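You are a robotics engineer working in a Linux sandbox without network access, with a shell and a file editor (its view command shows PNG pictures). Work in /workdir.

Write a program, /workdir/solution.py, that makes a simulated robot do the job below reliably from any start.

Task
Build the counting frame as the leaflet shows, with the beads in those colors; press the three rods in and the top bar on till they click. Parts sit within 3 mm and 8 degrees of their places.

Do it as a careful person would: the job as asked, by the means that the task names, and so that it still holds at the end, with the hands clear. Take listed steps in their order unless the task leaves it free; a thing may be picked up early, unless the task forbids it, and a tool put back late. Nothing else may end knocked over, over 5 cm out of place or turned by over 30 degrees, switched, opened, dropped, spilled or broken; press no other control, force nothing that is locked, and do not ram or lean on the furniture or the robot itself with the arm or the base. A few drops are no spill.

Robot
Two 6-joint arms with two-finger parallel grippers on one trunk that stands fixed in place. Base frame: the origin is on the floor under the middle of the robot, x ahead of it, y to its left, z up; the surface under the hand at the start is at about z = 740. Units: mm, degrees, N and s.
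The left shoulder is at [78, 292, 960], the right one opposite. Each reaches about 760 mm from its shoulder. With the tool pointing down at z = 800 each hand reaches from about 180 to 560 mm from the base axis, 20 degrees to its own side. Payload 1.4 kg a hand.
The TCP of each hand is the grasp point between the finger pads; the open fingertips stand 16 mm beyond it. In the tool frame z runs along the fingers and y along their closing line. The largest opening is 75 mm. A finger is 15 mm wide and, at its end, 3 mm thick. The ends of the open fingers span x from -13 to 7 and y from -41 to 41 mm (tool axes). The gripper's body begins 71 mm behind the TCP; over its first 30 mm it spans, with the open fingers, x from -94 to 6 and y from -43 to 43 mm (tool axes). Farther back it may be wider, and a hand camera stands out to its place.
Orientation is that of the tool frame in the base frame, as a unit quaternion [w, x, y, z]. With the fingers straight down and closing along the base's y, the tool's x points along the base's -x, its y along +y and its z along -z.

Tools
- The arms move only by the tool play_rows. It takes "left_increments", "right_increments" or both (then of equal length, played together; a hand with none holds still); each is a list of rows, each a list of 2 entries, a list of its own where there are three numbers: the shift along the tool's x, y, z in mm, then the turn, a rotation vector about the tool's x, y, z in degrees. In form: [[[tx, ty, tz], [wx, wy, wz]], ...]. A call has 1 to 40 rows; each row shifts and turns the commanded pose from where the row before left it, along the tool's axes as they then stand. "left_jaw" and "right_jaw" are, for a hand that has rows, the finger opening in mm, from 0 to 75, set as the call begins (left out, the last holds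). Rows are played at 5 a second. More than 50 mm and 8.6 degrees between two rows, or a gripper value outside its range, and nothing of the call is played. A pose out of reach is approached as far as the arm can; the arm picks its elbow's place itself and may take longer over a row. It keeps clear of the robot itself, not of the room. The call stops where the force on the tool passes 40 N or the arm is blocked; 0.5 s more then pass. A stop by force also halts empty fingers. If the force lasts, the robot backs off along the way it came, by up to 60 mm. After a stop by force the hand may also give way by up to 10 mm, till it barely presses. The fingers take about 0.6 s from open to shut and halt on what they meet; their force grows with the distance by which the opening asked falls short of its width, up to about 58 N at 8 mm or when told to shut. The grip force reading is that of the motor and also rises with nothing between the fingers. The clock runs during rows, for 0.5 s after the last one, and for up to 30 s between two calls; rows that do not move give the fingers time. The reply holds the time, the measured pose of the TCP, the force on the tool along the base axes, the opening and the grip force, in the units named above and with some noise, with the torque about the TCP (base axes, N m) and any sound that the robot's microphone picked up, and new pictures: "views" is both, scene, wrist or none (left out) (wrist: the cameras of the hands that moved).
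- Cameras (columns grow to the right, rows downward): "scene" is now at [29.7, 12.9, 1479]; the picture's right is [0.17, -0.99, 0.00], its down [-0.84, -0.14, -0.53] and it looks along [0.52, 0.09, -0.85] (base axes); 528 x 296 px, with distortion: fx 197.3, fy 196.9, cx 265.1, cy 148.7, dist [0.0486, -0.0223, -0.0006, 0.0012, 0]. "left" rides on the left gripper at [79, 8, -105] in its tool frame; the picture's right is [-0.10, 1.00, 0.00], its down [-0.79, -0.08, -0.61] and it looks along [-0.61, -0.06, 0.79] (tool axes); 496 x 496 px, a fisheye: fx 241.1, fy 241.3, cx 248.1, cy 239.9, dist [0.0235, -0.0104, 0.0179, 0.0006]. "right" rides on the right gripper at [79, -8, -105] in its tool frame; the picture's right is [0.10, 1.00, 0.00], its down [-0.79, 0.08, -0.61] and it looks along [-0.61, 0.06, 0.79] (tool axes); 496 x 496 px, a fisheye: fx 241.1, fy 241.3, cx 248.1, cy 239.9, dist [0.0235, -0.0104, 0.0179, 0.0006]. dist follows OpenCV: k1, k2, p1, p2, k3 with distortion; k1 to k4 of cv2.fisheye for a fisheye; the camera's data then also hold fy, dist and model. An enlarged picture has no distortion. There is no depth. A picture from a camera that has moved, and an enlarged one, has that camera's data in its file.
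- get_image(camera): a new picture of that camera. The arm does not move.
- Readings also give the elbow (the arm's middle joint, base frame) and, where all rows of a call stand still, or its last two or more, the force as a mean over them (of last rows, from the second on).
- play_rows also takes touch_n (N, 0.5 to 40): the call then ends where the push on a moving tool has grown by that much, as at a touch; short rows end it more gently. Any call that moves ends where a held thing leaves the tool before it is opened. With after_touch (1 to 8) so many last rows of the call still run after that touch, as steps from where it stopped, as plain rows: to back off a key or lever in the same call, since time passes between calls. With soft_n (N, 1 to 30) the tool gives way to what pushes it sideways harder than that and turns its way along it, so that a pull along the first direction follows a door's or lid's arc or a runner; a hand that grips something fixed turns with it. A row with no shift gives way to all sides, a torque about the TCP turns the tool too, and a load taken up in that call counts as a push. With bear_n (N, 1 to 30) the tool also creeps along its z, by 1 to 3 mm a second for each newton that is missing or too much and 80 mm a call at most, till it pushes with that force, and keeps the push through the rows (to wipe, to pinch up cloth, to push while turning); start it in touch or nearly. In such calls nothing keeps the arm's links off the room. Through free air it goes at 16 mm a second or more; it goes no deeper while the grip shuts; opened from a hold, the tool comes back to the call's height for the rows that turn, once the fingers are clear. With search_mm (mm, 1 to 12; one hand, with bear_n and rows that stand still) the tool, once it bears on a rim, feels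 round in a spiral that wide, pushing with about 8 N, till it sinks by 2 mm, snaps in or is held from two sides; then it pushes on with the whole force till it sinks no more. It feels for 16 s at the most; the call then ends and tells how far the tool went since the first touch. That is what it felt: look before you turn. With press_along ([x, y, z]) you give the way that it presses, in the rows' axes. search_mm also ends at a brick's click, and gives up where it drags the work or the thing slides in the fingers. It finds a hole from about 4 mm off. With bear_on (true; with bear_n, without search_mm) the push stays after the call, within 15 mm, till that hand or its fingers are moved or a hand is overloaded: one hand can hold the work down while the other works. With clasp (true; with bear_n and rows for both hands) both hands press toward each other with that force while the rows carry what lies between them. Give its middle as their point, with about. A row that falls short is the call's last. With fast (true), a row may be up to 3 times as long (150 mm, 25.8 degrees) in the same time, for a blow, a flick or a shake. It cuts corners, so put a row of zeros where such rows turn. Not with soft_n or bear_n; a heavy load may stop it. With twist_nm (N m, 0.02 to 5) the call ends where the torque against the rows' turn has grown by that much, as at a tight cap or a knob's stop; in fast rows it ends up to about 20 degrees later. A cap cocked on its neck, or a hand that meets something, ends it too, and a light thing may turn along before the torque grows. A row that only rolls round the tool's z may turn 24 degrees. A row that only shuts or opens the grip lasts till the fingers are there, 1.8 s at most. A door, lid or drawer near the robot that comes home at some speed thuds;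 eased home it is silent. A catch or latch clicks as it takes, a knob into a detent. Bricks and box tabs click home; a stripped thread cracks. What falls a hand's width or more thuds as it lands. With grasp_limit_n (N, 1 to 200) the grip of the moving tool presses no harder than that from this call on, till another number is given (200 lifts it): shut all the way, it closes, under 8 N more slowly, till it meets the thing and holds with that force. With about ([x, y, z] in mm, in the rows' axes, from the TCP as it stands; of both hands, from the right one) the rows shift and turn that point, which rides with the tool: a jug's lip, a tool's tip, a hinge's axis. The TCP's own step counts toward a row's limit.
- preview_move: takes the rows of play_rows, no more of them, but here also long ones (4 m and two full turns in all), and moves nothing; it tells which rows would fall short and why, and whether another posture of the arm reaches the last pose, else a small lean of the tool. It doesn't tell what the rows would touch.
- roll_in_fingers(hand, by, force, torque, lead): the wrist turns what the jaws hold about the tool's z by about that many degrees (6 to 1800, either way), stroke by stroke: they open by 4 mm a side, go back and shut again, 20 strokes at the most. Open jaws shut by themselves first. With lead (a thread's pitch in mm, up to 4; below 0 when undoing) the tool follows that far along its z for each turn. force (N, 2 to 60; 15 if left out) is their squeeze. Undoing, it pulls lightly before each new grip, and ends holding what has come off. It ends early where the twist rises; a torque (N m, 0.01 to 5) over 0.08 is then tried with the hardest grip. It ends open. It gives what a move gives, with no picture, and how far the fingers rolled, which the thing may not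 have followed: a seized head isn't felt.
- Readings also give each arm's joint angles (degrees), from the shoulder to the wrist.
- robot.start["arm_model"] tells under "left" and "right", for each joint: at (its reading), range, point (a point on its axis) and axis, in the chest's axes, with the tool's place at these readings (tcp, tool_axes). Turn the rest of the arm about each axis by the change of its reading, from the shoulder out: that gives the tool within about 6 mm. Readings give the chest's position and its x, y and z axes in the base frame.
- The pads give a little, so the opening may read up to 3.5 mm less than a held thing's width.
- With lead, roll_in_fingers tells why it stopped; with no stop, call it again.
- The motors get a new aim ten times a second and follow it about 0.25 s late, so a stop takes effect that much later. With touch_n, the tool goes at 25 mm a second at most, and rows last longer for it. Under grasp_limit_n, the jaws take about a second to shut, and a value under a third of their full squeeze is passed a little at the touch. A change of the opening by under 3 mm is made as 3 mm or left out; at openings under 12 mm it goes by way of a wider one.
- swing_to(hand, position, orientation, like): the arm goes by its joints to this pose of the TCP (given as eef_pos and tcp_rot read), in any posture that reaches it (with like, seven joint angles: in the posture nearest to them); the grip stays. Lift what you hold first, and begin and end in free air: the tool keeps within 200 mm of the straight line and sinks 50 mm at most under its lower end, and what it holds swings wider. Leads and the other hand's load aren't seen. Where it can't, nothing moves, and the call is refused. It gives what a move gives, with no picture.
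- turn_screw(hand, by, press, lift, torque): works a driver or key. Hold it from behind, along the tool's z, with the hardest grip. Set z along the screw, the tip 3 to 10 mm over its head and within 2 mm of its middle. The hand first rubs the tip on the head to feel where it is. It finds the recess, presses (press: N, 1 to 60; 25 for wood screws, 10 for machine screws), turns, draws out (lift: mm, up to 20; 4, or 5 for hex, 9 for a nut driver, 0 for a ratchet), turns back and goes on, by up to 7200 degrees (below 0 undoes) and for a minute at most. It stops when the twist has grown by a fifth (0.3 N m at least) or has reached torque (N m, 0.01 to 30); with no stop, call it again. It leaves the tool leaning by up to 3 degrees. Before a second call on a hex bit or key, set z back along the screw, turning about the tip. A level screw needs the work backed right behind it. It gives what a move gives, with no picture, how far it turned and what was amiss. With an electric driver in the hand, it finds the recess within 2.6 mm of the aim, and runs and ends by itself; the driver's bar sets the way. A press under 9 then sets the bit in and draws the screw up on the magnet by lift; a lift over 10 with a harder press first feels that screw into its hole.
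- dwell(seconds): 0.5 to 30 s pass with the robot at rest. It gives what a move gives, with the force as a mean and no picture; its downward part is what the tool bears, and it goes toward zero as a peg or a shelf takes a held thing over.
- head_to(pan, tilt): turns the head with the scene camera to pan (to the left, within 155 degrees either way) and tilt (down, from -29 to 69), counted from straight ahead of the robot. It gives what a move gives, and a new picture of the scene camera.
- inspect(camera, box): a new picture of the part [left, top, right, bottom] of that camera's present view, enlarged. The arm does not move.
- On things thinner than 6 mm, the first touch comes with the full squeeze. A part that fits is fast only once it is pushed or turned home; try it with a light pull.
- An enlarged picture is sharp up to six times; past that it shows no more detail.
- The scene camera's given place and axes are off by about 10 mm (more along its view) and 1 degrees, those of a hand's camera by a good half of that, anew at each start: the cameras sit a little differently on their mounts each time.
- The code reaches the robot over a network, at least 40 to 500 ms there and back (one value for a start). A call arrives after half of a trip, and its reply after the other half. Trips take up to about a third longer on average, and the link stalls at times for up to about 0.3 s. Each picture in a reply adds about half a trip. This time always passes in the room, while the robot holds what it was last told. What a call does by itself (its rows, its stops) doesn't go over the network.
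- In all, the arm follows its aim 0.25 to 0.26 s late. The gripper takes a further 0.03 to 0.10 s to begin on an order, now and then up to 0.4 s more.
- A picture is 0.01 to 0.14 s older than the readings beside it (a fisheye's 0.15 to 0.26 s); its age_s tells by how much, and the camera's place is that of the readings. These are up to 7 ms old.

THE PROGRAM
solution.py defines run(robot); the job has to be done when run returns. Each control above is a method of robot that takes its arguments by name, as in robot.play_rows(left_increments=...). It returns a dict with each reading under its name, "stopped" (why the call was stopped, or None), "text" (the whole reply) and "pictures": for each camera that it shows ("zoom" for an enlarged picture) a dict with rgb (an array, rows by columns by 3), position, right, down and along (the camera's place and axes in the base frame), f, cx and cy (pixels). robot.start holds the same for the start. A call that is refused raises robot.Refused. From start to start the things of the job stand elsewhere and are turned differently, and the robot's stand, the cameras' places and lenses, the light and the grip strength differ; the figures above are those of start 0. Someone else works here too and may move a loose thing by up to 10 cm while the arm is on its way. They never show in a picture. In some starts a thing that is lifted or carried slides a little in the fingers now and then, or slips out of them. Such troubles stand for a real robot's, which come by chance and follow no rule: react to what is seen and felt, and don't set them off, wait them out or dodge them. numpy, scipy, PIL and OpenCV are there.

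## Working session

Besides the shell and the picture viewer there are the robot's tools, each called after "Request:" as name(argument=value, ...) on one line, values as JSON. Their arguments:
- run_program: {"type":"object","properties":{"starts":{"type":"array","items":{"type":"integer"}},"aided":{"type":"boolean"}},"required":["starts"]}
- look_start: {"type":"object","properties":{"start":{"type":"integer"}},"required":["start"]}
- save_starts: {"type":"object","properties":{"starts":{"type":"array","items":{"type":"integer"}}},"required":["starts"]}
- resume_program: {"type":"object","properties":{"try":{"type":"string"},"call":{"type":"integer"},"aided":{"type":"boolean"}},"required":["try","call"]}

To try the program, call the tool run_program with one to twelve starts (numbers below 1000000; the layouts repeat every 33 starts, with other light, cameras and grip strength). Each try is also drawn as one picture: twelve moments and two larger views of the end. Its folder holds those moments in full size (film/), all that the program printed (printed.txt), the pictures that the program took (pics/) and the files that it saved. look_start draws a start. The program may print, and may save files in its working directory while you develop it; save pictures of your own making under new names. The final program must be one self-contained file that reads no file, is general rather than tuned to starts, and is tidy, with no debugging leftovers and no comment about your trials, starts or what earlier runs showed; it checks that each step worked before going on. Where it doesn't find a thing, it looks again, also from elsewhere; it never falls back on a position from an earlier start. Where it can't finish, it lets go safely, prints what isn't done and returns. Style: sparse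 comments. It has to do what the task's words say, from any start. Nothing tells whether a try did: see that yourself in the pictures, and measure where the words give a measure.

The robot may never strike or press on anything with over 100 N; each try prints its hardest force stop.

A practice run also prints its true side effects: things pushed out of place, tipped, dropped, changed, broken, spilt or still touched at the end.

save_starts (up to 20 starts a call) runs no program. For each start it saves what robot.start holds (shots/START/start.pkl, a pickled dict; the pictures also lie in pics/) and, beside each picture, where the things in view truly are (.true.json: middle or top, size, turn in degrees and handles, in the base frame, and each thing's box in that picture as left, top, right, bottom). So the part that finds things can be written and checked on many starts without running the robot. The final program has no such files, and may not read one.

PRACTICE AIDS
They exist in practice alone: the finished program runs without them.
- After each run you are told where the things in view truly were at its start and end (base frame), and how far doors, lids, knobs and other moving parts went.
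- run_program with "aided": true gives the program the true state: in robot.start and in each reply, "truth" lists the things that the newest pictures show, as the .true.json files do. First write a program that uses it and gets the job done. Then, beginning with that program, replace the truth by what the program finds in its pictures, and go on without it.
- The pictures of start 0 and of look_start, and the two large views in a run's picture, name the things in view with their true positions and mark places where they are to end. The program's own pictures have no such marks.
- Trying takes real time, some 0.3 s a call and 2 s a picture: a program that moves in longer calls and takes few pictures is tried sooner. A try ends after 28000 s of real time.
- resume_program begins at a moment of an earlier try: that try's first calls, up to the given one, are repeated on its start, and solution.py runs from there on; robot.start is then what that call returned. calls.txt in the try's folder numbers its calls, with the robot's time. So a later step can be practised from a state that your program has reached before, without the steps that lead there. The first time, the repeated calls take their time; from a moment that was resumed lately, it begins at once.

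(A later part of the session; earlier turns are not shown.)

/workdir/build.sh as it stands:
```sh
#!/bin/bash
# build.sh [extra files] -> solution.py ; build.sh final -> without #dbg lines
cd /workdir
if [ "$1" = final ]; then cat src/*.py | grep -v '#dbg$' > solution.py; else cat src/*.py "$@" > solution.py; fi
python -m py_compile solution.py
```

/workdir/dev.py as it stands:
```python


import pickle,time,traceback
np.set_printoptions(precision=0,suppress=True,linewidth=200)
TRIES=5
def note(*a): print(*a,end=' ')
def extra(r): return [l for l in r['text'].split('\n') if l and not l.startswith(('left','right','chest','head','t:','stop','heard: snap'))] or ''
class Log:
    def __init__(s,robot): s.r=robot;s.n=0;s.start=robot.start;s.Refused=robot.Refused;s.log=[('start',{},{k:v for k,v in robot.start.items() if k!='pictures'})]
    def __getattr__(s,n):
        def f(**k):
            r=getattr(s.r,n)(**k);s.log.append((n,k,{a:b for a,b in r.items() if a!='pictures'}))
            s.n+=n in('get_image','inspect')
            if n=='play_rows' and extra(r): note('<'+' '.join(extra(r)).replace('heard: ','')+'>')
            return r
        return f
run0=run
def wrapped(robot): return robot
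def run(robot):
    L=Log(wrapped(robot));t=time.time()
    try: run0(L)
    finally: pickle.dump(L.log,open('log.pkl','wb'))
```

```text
  !! #226 p81 a rod part can't be found !! missing ['rod'] search 747 -212 search 297 79 search 640 -80 search 640 100 search 640 -260 search 640 280 search 480 -80 search 480 100 search 480 -260 search 480 280 search 320 -80 search 320 100 search 320 -260 search 320 280 
  !! #274 p102 a rod part can't be found !! missing ['rod'] search 746 -198 search 297 79 search 640 -80 search 640 100 search 640 -260 search 640 280 search 480 -80 search 480 100 search 480 -260 search 480 280 search 320 -80 search 320 100 search 320 -260 search 320 280 
  !! #322 p123 a rod part can't be found !! missing ['rod'] search 747 -208 search 297 79 search 640 -80 search 640 100 search 640 -260 search 640 280 search 480 -80 search 480 100 search 480 -260 search 480 280 search 320 -80 search 320 100 search 320 -260 search 320 280 
  !! #370 p144 a rod part can't be found !! missing ['rod'] search 747 -208 search 297 79 search 640 -80 search 640 100 search 640 -260 search 640 280 search 480 -80 search 480 100 search 480 -260 search 480 280 search 320 -80 search 320 100 search 320 -260 search 320 280 
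  !! #418 p165 a rod part can't be found !! Not finished, as a rod part can't be found. Still to be fitted: rod, red, red, red, red, blue, blue, blue, blue, green, green, green, green, beam, yellow, yellow, yellow, bar

start 78: the program ran to its end; ended at 915 s after 510 calls; force stops 0; side effects: none; picture: runs/028_start78/film.png
truly, at the start (base frame, mm): counting frame foot middle [472.0, -77.0, 816.0], turned -92.0 degrees; red bead middle [415.0, 189.0, 748.0], turned 97.0 degrees; red bead middle [303.0, 144.0, 748.0], turned 179.0 degrees; red bead middle [383.0, -225.0, 748.0], turned -4.0 degrees; red bead middle [258.0, 76.0, 748.0], turned 108.0 degrees; blue bead middle [408.0, 110.0, 748.0], turned -2.0 degrees; blue bead middle [251.0, -347.0, 748.0], turned -48.0 degrees; blue bead middle [248.0, 246.0, 748.0], turned 121.0 degrees; blue bead middle [440.0, 58.0, 748.0], turned 0.0 degrees; green bead middle [244.0, 11.0, 748.0], turned 88.0 degrees; green bead middle [649.0, -305.0, 748.0], turned 114.0 degrees; green bead middle [409.0, -363.0, 748.0], turned -116.0 degrees; green bead middle [318.0, 31.0, 748.0], turned 97.0 degrees; yellow bead middle [344.0, -340.0, 748.0], turned -99.0 degrees; yellow bead middle [302.0, -121.0, 748.0], turned -180.0 degrees; yellow bead middle [541.0, 65.0, 748.0], turned -161.0 degrees
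truly, at the end (base frame, mm): counting frame foot middle [472.0, -77.0, 816.0], turned -92.0 degrees; red bead middle [473.0, -35.0, 820.0], turned 39.0 degrees; red bead middle [474.0, -35.0, 788.0], turned -170.0 degrees; red bead middle [474.0, -35.0, 804.0], turned 89.0 degrees; red bead middle [474.0, -35.0, 772.0], turned 136.0 degrees; blue bead middle [473.0, -77.0, 772.0], turned 50.0 degrees; blue bead middle [472.0, -78.0, 820.0], turned -126.0 degrees; blue bead middle [472.0, -78.0, 788.0], turned 133.0 degrees; blue bead middle [473.0, -78.0, 804.0], turned -38.0 degrees; green bead middle [471.0, -119.0, 788.0], turned 98.0 degrees; green bead middle [471.0, -119.0, 820.0], turned -150.0 degrees; green bead middle [471.0, -119.0, 772.0], turned -24.0 degrees; green bead middle [471.0, -120.0, 804.0], turned 129.0 degrees; yellow bead middle [474.0, -35.0, 860.0], turned -46.0 degrees; yellow bead middle [473.0, -77.0, 860.0], turned -168.0 degrees; yellow bead middle [470.0, -119.0, 860.0], turned 172.0 degrees
|0 s1.8:1:3 k10 pin-0.6,0.3 F18 |1 s2.7:2:3 k10 pin-1.1,-1.3 F14 |2 s1.8:-0:0 k11 pin0.0,0.1 F6 |3 |4 |5 |6 |7 |8 |9 |10 |11 |12 |13 |14 d5 m [ 2. -1.  0.] |15 
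  !! #379 p101 the right arm stopped: let go at [453. -83. 930.] !! DROPPED found beam [362. -94. 746.] 0 |16 
  !! #416 p113 the right arm stopped: let go at [ 351. -338.  820.] !! DROPPED found yellow [ 362. -313.  748.] 0 |17 |18 |19 F10 The counting frame is built.

start 80: the program ran to its end; ended at 1293 s after 659 calls; force stops 0; side effects: none; picture: runs/028_start80/film.png
truly, at the start (base frame, mm): counting frame foot middle [516.0, -68.0, 816.0], turned -89.0 degrees; red bead middle [484.0, 99.0, 748.0], turned 2.0 degrees; red bead middle [550.0, 130.0, 748.0], turned 65.0 degrees; red bead middle [473.0, -344.0, 748.0], turned 98.0 degrees; red bead middle [298.0, 52.0, 748.0], turned -47.0 degrees; blue bead middle [481.0, 193.0, 748.0], turned 50.0 degrees; blue bead middle [379.0, -340.0, 748.0], turned 146.0 degrees; blue bead middle [278.0, -37.0, 748.0], turned 15.0 degrees; blue bead middle [340.0, -233.0, 748.0], turned -142.0 degrees; green bead middle [305.0, -319.0, 748.0], turned 125.0 degrees; green bead middle [707.0, -328.0, 748.0], turned -10.0 degrees; green bead middle [259.0, -241.0, 748.0], turned 147.0 degrees; green bead middle [296.0, 141.0, 748.0], turned 96.0 degrees; yellow bead middle [621.0, -113.0, 748.0], turned -11.0 degrees; yellow bead middle [617.0, -42.0, 748.0], turned 13.0 degrees; yellow bead middle [598.0, 27.0, 748.0], turned -171.0 degrees
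truly, at the end (base frame, mm): counting frame foot middle [516.0, -68.0, 816.0], turned -89.0 degrees; red bead middle [515.0, -27.0, 804.0], turned 28.0 degrees; red bead middle [516.0, -27.0, 820.0], turned -10.0 degrees; red bead middle [516.0, -27.0, 772.0], turned 102.0 degrees; red bead middle [515.0, -27.0, 788.0], turned -42.0 degrees; blue bead middle [516.0, -69.0, 804.0], turned 65.0 degrees; blue bead middle [516.0, -68.0, 772.0], turned -138.0 degrees; blue bead middle [516.0, -69.0, 820.0], turned -74.0 degrees; blue bead middle [516.0, -68.0, 788.0], turned -42.0 degrees; green bead middle [517.0, -110.0, 788.0], turned -49.0 degrees; green bead middle [517.0, -110.0, 820.0], turned -44.0 degrees; green bead middle [517.0, -110.0, 804.0], turned 12.0 degrees; green bead middle [517.0, -110.0, 772.0], turned 121.0 degrees; yellow bead middle [515.0, -26.0, 860.0], turned -5.0 degrees; yellow bead middle [517.0, -110.0, 860.0], turned 28.0 degrees; yellow bead middle [517.0, -69.0, 860.0], turned -156.0 degrees
|0 
  !! #35 p16 the right arm stopped: let go at [ 550. -296.  876.] !! DROPPED found rod [ 431. -296.  746.] 90 m [ 3. -1.  3.] 
  !! #55 p24 the right arm stopped: let go at [ 449. -312.  891.] !! retry rod p33 
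  !! #69 p33 the rod part is not where it was !! lost beam [399. -57.] lost bar [ 350. -100.] lost blue [276. -38.] found bar [ 294. -116.  748.] 0 found blue [256. -43. 748.] 0 missing ['beam'] lay [398.  12.] s1.8:0:2 k12 pin0.3,-0.6 F14 |1 retry rod p48 found beam [320. -89. 746.] 0 found rod [428. -59. 746.] 90 
  !! #120 p48 the rod part is not where it was !! s1.8:0:2 k13 pin-0.1,-0.5 F14 |2 lay [398.  12.] 
  !! #188 p64 the left arm stopped: let go at [386. -37. 829.] !! DROPPED found rod [386. -32. 746.] 90 d4 
  !! #207 p73 the right arm stopped: let go at [389. -66. 895.] !! DROPPED found rod [391. -81. 746.] 90 
  !! #225 p81 the right arm stopped: let go at [392. -83. 886.] !! DROPPED found rod [394. -79. 746.] 90 s1.8:1:1 k12 pin0.1,0.1 F18 |3 |4 |5 m [-4. -4. -7.] |6 |7 |8 |9 |10 |11 |12 |13 |14 |15 rake beam [321. -88.] [ -0. 150.] found beam [337.  53. 746.] 0 lost bar [ 295. -116.] found bar [ 297. -122.  748.] 0 
  !! #529 p167 the right arm stopped: let go at [341.  65. 838.] !! DROPPED found beam [342.  59. 746.] 0 |16 |17 |18 room-1 |19 F18 The counting frame is built.

start 81: the program ran to its end; ended at 1223 s after 604 calls; force stops 0; side effects: none; picture: runs/028_start81/film.png
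truly, at the start (base frame, mm): counting frame foot middle [474.0, -75.0, 816.0], turned -103.0 degrees; red bead middle [532.0, 198.0, 748.0], turned -73.0 degrees; red bead middle [238.0, 163.0, 748.0], turned -9.0 degrees; red bead middle [381.0, -318.0, 748.0], turned 22.0 degrees; red bead middle [304.0, 110.0, 748.0], turned 168.0 degrees; blue bead middle [577.0, 93.0, 748.0], turned 178.0 degrees; blue bead middle [622.0, -353.0, 748.0], turned 51.0 degrees; blue bead middle [400.0, 181.0, 748.0], turned 26.0 degrees; blue bead middle [587.0, -181.0, 748.0], turned -113.0 degrees; green bead middle [278.0, -274.0, 748.0], turned -87.0 degrees; green bead middle [244.0, -89.0, 748.0], turned 167.0 degrees; green bead middle [247.0, -169.0, 748.0], turned -53.0 degrees; green bead middle [578.0, -43.0, 748.0], turned -61.0 degrees; yellow bead middle [358.0, -245.0, 748.0], turned 12.0 degrees; yellow bead middle [224.0, 50.0, 748.0], turned -135.0 degrees; yellow bead middle [430.0, 94.0, 748.0], turned -41.0 degrees
truly, at the end (base frame, mm): counting frame foot middle [474.0, -75.0, 816.0], turned -103.0 degrees; red bead middle [483.0, -34.0, 820.0], turned -113.0 degrees; red bead middle [484.0, -34.0, 804.0], turned -24.0 degrees; red bead middle [483.0, -34.0, 772.0], turned 96.0 degrees; red bead middle [483.0, -34.0, 788.0], turned 177.0 degrees; blue bead middle [474.0, -75.0, 820.0], turned -179.0 degrees; blue bead middle [474.0, -74.0, 788.0], turned 113.0 degrees; blue bead middle [473.0, -75.0, 804.0], turned 51.0 degrees; blue bead middle [474.0, -74.0, 772.0], turned -49.0 degrees; green bead middle [464.0, -116.0, 820.0], turned 22.0 degrees; green bead middle [465.0, -116.0, 772.0], turned -180.0 degrees; green bead middle [464.0,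 -116.0, 788.0], turned -39.0 degrees; green bead middle [464.0, -116.0, 804.0], turned -39.0 degrees; yellow bead middle [483.0, -34.0, 860.0], turned 45.0 degrees; yellow bead middle [464.0, -116.0, 860.0], turned -82.0 degrees; yellow bead middle [474.0, -75.0, 860.0], turned -49.0 degrees
|0 
  !! #35 p16 the right arm stopped: let go at [ 471. -292.  872.] !! retry rod p25 
  !! #49 p25 the rod part is not where it was !! lay [318.  68.] s1.8:1:3 k12 pin0.2,-0.9 F14 |1 s1.8:1:1 k11 pin0.7,-0.1 F10 |2 retry rod p46 found rod [383.  73. 746.] 90 
  !! #134 p46 the rod part is not where it was !! s2.7:1:2 k9 pin-0.3,3.2 F14 |3 |4 |5 |6 |7 |8 |9 |10 |11 |12 |13 
  !! #385 p112 the right arm stopped: let go at [ 277. -277.  927.] !! DROPPED missing ['green'] |14 search 279 -274 search 640 -80 search 640 100 search 640 -260 search 640 280 search 480 -80 search 480 100 search 480 -260 search 480 280 search 320 -80 search 320 100 search 320 -260 found green [ 263. -291.  755.] 91 |15 |16 |17 |18 |19 
  !! #563 p164 the right arm stopped: let go at [ 319. -115.  850.] !! DROPPED found bar [ 312. -110.  749.] 0 F14 The counting frame is built.

start 82: the program ran to its end; ended at 504 s after 222 calls; force stops 0; side effects: none; picture: runs/028_start82/film.png
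truly, at the start (base frame, mm): counting frame foot middle [470.0, -50.0, 816.0], turned -90.0 degrees; red bead middle [583.0, 192.0, 748.0], turned 2.0 degrees; red bead middle [446.0, 148.0, 748.0], turned 157.0 degrees; red bead middle [401.0, -209.0, 748.0], turned -126.0 degrees; red bead middle [567.0, 68.0, 748.0], turned -65.0 degrees; blue bead middle [389.0, 215.0, 748.0], turned 64.0 degrees; blue bead middle [575.0, -135.0, 748.0], turned -66.0 degrees; blue bead middle [240.0, 140.0, 748.0], turned 164.0 degrees; blue bead middle [289.0, 304.0, 748.0], turned -107.0 degrees; green bead middle [478.0, -295.0, 748.0], turned 179.0 degrees; green bead middle [338.0, -182.0, 748.0], turned -101.0 degrees; green bead middle [244.0, -272.0, 748.0], turned 98.0 degrees; green bead middle [579.0, -42.0, 748.0], turned 105.0 degrees; yellow bead middle [239.0, -170.0, 748.0], turned -123.0 degrees; yellow bead middle [250.0, 16.0, 748.0], turned 111.0 degrees; yellow bead middle [323.0, 161.0, 748.0], turned 117.0 degrees
truly, at the end (base frame, mm): counting frame foot middle [470.0, -50.0, 816.0], turned -90.0 degrees; red bead middle [583.0, 192.0, 748.0], turned 2.0 degrees; red bead middle [446.0, 148.0, 748.0], turned 157.0 degrees; red bead middle [409.0, -31.0, 748.0], turned -105.0 degrees; red bead middle [567.0, 68.0, 748.0], turned -65.0 degrees; blue bead middle [389.0, 215.0, 748.0], turned 64.0 degrees; blue bead middle [575.0, -135.0, 748.0], turned -66.0 degrees; blue bead middle [250.0, 157.0, 748.0], turned 163.0 degrees; blue bead middle [289.0, 304.0, 748.0], turned -107.0 degrees; green bead middle [479.0, -305.0, 748.0], turned -163.0 degrees; green bead middle [338.0, -182.0, 748.0], turned -101.0 degrees; green bead middle [244.0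, -272.0, 748.0], turned 98.0 degrees; green bead middle [579.0, -42.0, 748.0], turned 105.0 degrees; yellow bead middle [239.0, -170.0, 748.0], turned -123.0 degrees; yellow bead middle [250.0, 16.0, 748.0], turned 111.0 degrees; yellow bead middle [323.0, 161.0, 748.0], turned 117.0 degrees
|0 
  !! #35 p16 the right arm stopped: let go at [ 404. -242.  884.] !! retry rod p25 
  !! #49 p25 the rod part is not where it was !! lost red [ 399. -209.] found red [381. -84. 748.] 0 lay [270.  68.] 
  !! #73 p34 the right arm stopped: let go at [ 472. -255.  878.] !! lost rod [269.  68.] lost green [ 476. -295.] found green [ 477. -306.  748.] 0 missing ['rod'] retry rod p43 
  !! #87 p43 the rod part is not where it was !! lost red [381. -85.] found red [407. -31. 748.] 0 missing ['rod'] lay [270.  68.] s2.3:1:2 k12 pin0.1,0.4 F14 |1 retry rod p58 found rod [233. 110. 746.] 90 
  !! #142 p58 the rod part is not where it was !! lost rod [233. 110.] lost blue [238. 141.] found blue [247. 158. 748.] 0 missing ['rod', 'rod'] search 225 117 search 269 67 found rod [220.  96. 746.] 90 found rod [215.  88. 758.] 90 
  !! #160 p68 no rod part is within reach !! missing ['rod', 'rod'] search 225 117 search 215 88 search 220 96 search 640 -80 search 640 100 search 640 -260 found rod [ 708. -253.  746.] 90 
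  !! #187 p82 no rod part is within reach !! missing ['rod', 'rod'] search 225 117 search 708 -253 found rod [ 702. -236.  746.] 90 
  !! #202 p92 no rod part is within reach !! missing ['rod', 'rod'] search 225 117 search 702 -236 found rod [ 704. -243.  746.] 90 
  !! #217 p102 no rod part is within reach !! Not finished, as no rod part is within reach. Still to be fitted: rod, rod, red, red, red, red, blue, blue, blue, blue, green, green, green, green, beam, yellow, yellow, yellow, bar

start 85: the program ran to its end; ended at 1234 s after 634 calls; force stops 0; side effects: none; picture: runs/028_start85/film.png
truly, at the start (base frame, mm): counting frame foot middle [456.0, -145.0, 816.0], turned -94.0 degrees; red bead middle [549.0, -227.0, 748.0], turned 16.0 degrees; red bead middle [250.0, 181.0, 748.0], turned -45.0 degrees; red bead middle [398.0, -2.0, 748.0], turned -128.0 degrees; blue bead middle [314.0, 56.0, 748.0], turned 31.0 degrees; blue bead middle [248.0, -294.0, 748.0], turned 163.0 degrees; blue bead middle [398.0, 127.0, 748.0], turned -75.0 degrees; blue bead middle [509.0, 75.0, 748.0], turned -22.0 degrees; green bead middle [323.0, -309.0, 748.0], turned -10.0 degrees; green bead middle [253.0, -370.0, 748.0], turned -79.0 degrees; green bead middle [238.0, -204.0, 748.0], turned -100.0 degrees; green bead middle [249.0, -76.0, 748.0], turned -163.0 degrees; yellow bead middle [411.0, -357.0, 748.0], turned -7.0 degrees; yellow bead middle [619.0, 111.0, 748.0], turned 6.0 degrees; yellow bead middle [573.0, -118.0, 748.0], turned -41.0 degrees; middle beam middle [361.0, -141.0, 746.0], turned -89.0 degrees
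truly, at the end (base frame, mm): counting frame foot middle [456.0, -145.0, 816.0], turned -94.0 degrees; red bead middle [459.0, -103.0, 788.0], turned 78.0 degrees; red bead middle [459.0, -103.0, 804.0], turned -34.0 degrees; red bead middle [459.0, -103.0, 820.0], turned -95.0 degrees; red bead middle [459.0, -103.0, 772.0], turned -77.0 degrees; blue bead middle [456.0, -145.0, 772.0], turned 51.0 degrees; blue bead middle [456.0, -145.0, 820.0], turned -116.0 degrees; blue bead middle [456.0, -145.0, 788.0], turned -39.0 degrees; blue bead middle [456.0, -145.0, 804.0], turned 21.0 degrees; green bead middle [453.0, -187.0, 772.0], turned 90.0 degrees; green bead middle [453.0, -186.0, 804.0], turned 71.0 degrees; green bead middle [453.0, -187.0, 820.0], turned 177.0 degrees; green bead middle [453.0, -187.0, 788.0], turned -163.0 degrees; yellow bead middle [459.0, -103.0, 860.0], turned 66.0 degrees; yellow bead middle [453.0, -187.0, 860.0], turned -43.0 degrees; yellow bead middle [455.0, -145.0, 860.0], turned -49.0 degrees
|0 s1.8:1:2 k12 pin-0.1,0.1 F14 |1 
  !! #67 p22 the right arm stopped: let go at [ 402. -321.  890.] !! retry rod p31 
  !! #81 p31 the rod part is not where it was !! lost beam [ 359. -141.] found beam [ 359. -127.  746.] 0 lay [342. 100.] <thud> s2.3:1:2 k12 pin-0.7,-0.3 F18 |2 retry rod p46 
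  !! #136 p46 the rod part is not where it was !! found rod [274. 133. 746.] 90 room-2 s1.8:3:2 k11 pin1.5,3.8 F18 |3 |4 |5 d3 |6 |7 |8 
  !! #302 p91 the right arm stopped: let go at [430.  54. 939.] !! DROPPED found blue [424.  67. 748.] 0 |9 |10 |11 |12 |13 |14 
  !! #437 p131 the right arm stopped: let go at [ 241. -199.  824.] !! DROPPED found green [ 229. -199.  748.] 0 
  !! #454 p139 the right arm stopped: let go at [ 308. -180.  941.] !! DROPPED found green [ 340. -183.  748.] 0 L44c24 room-1 retry green p147 
  !! #467 p147 the green part is not where it was !! room-9 missing ['green'] search 339 -184 found green [ 338. -182.  753.] 37 |15 |16 
  !! #531 p168 the right arm stopped: let go at [ 418. -357.  828.] !! DROPPED found yellow [ 416. -312.  748.] 0 |17 |18 |19 F10 The counting frame is built.
```

```bash
cd /workdir && sed -i 's/^TRIES=5/TRIES=7/' dev.py && ./build.sh dev.py
```

```text
(no output)
```

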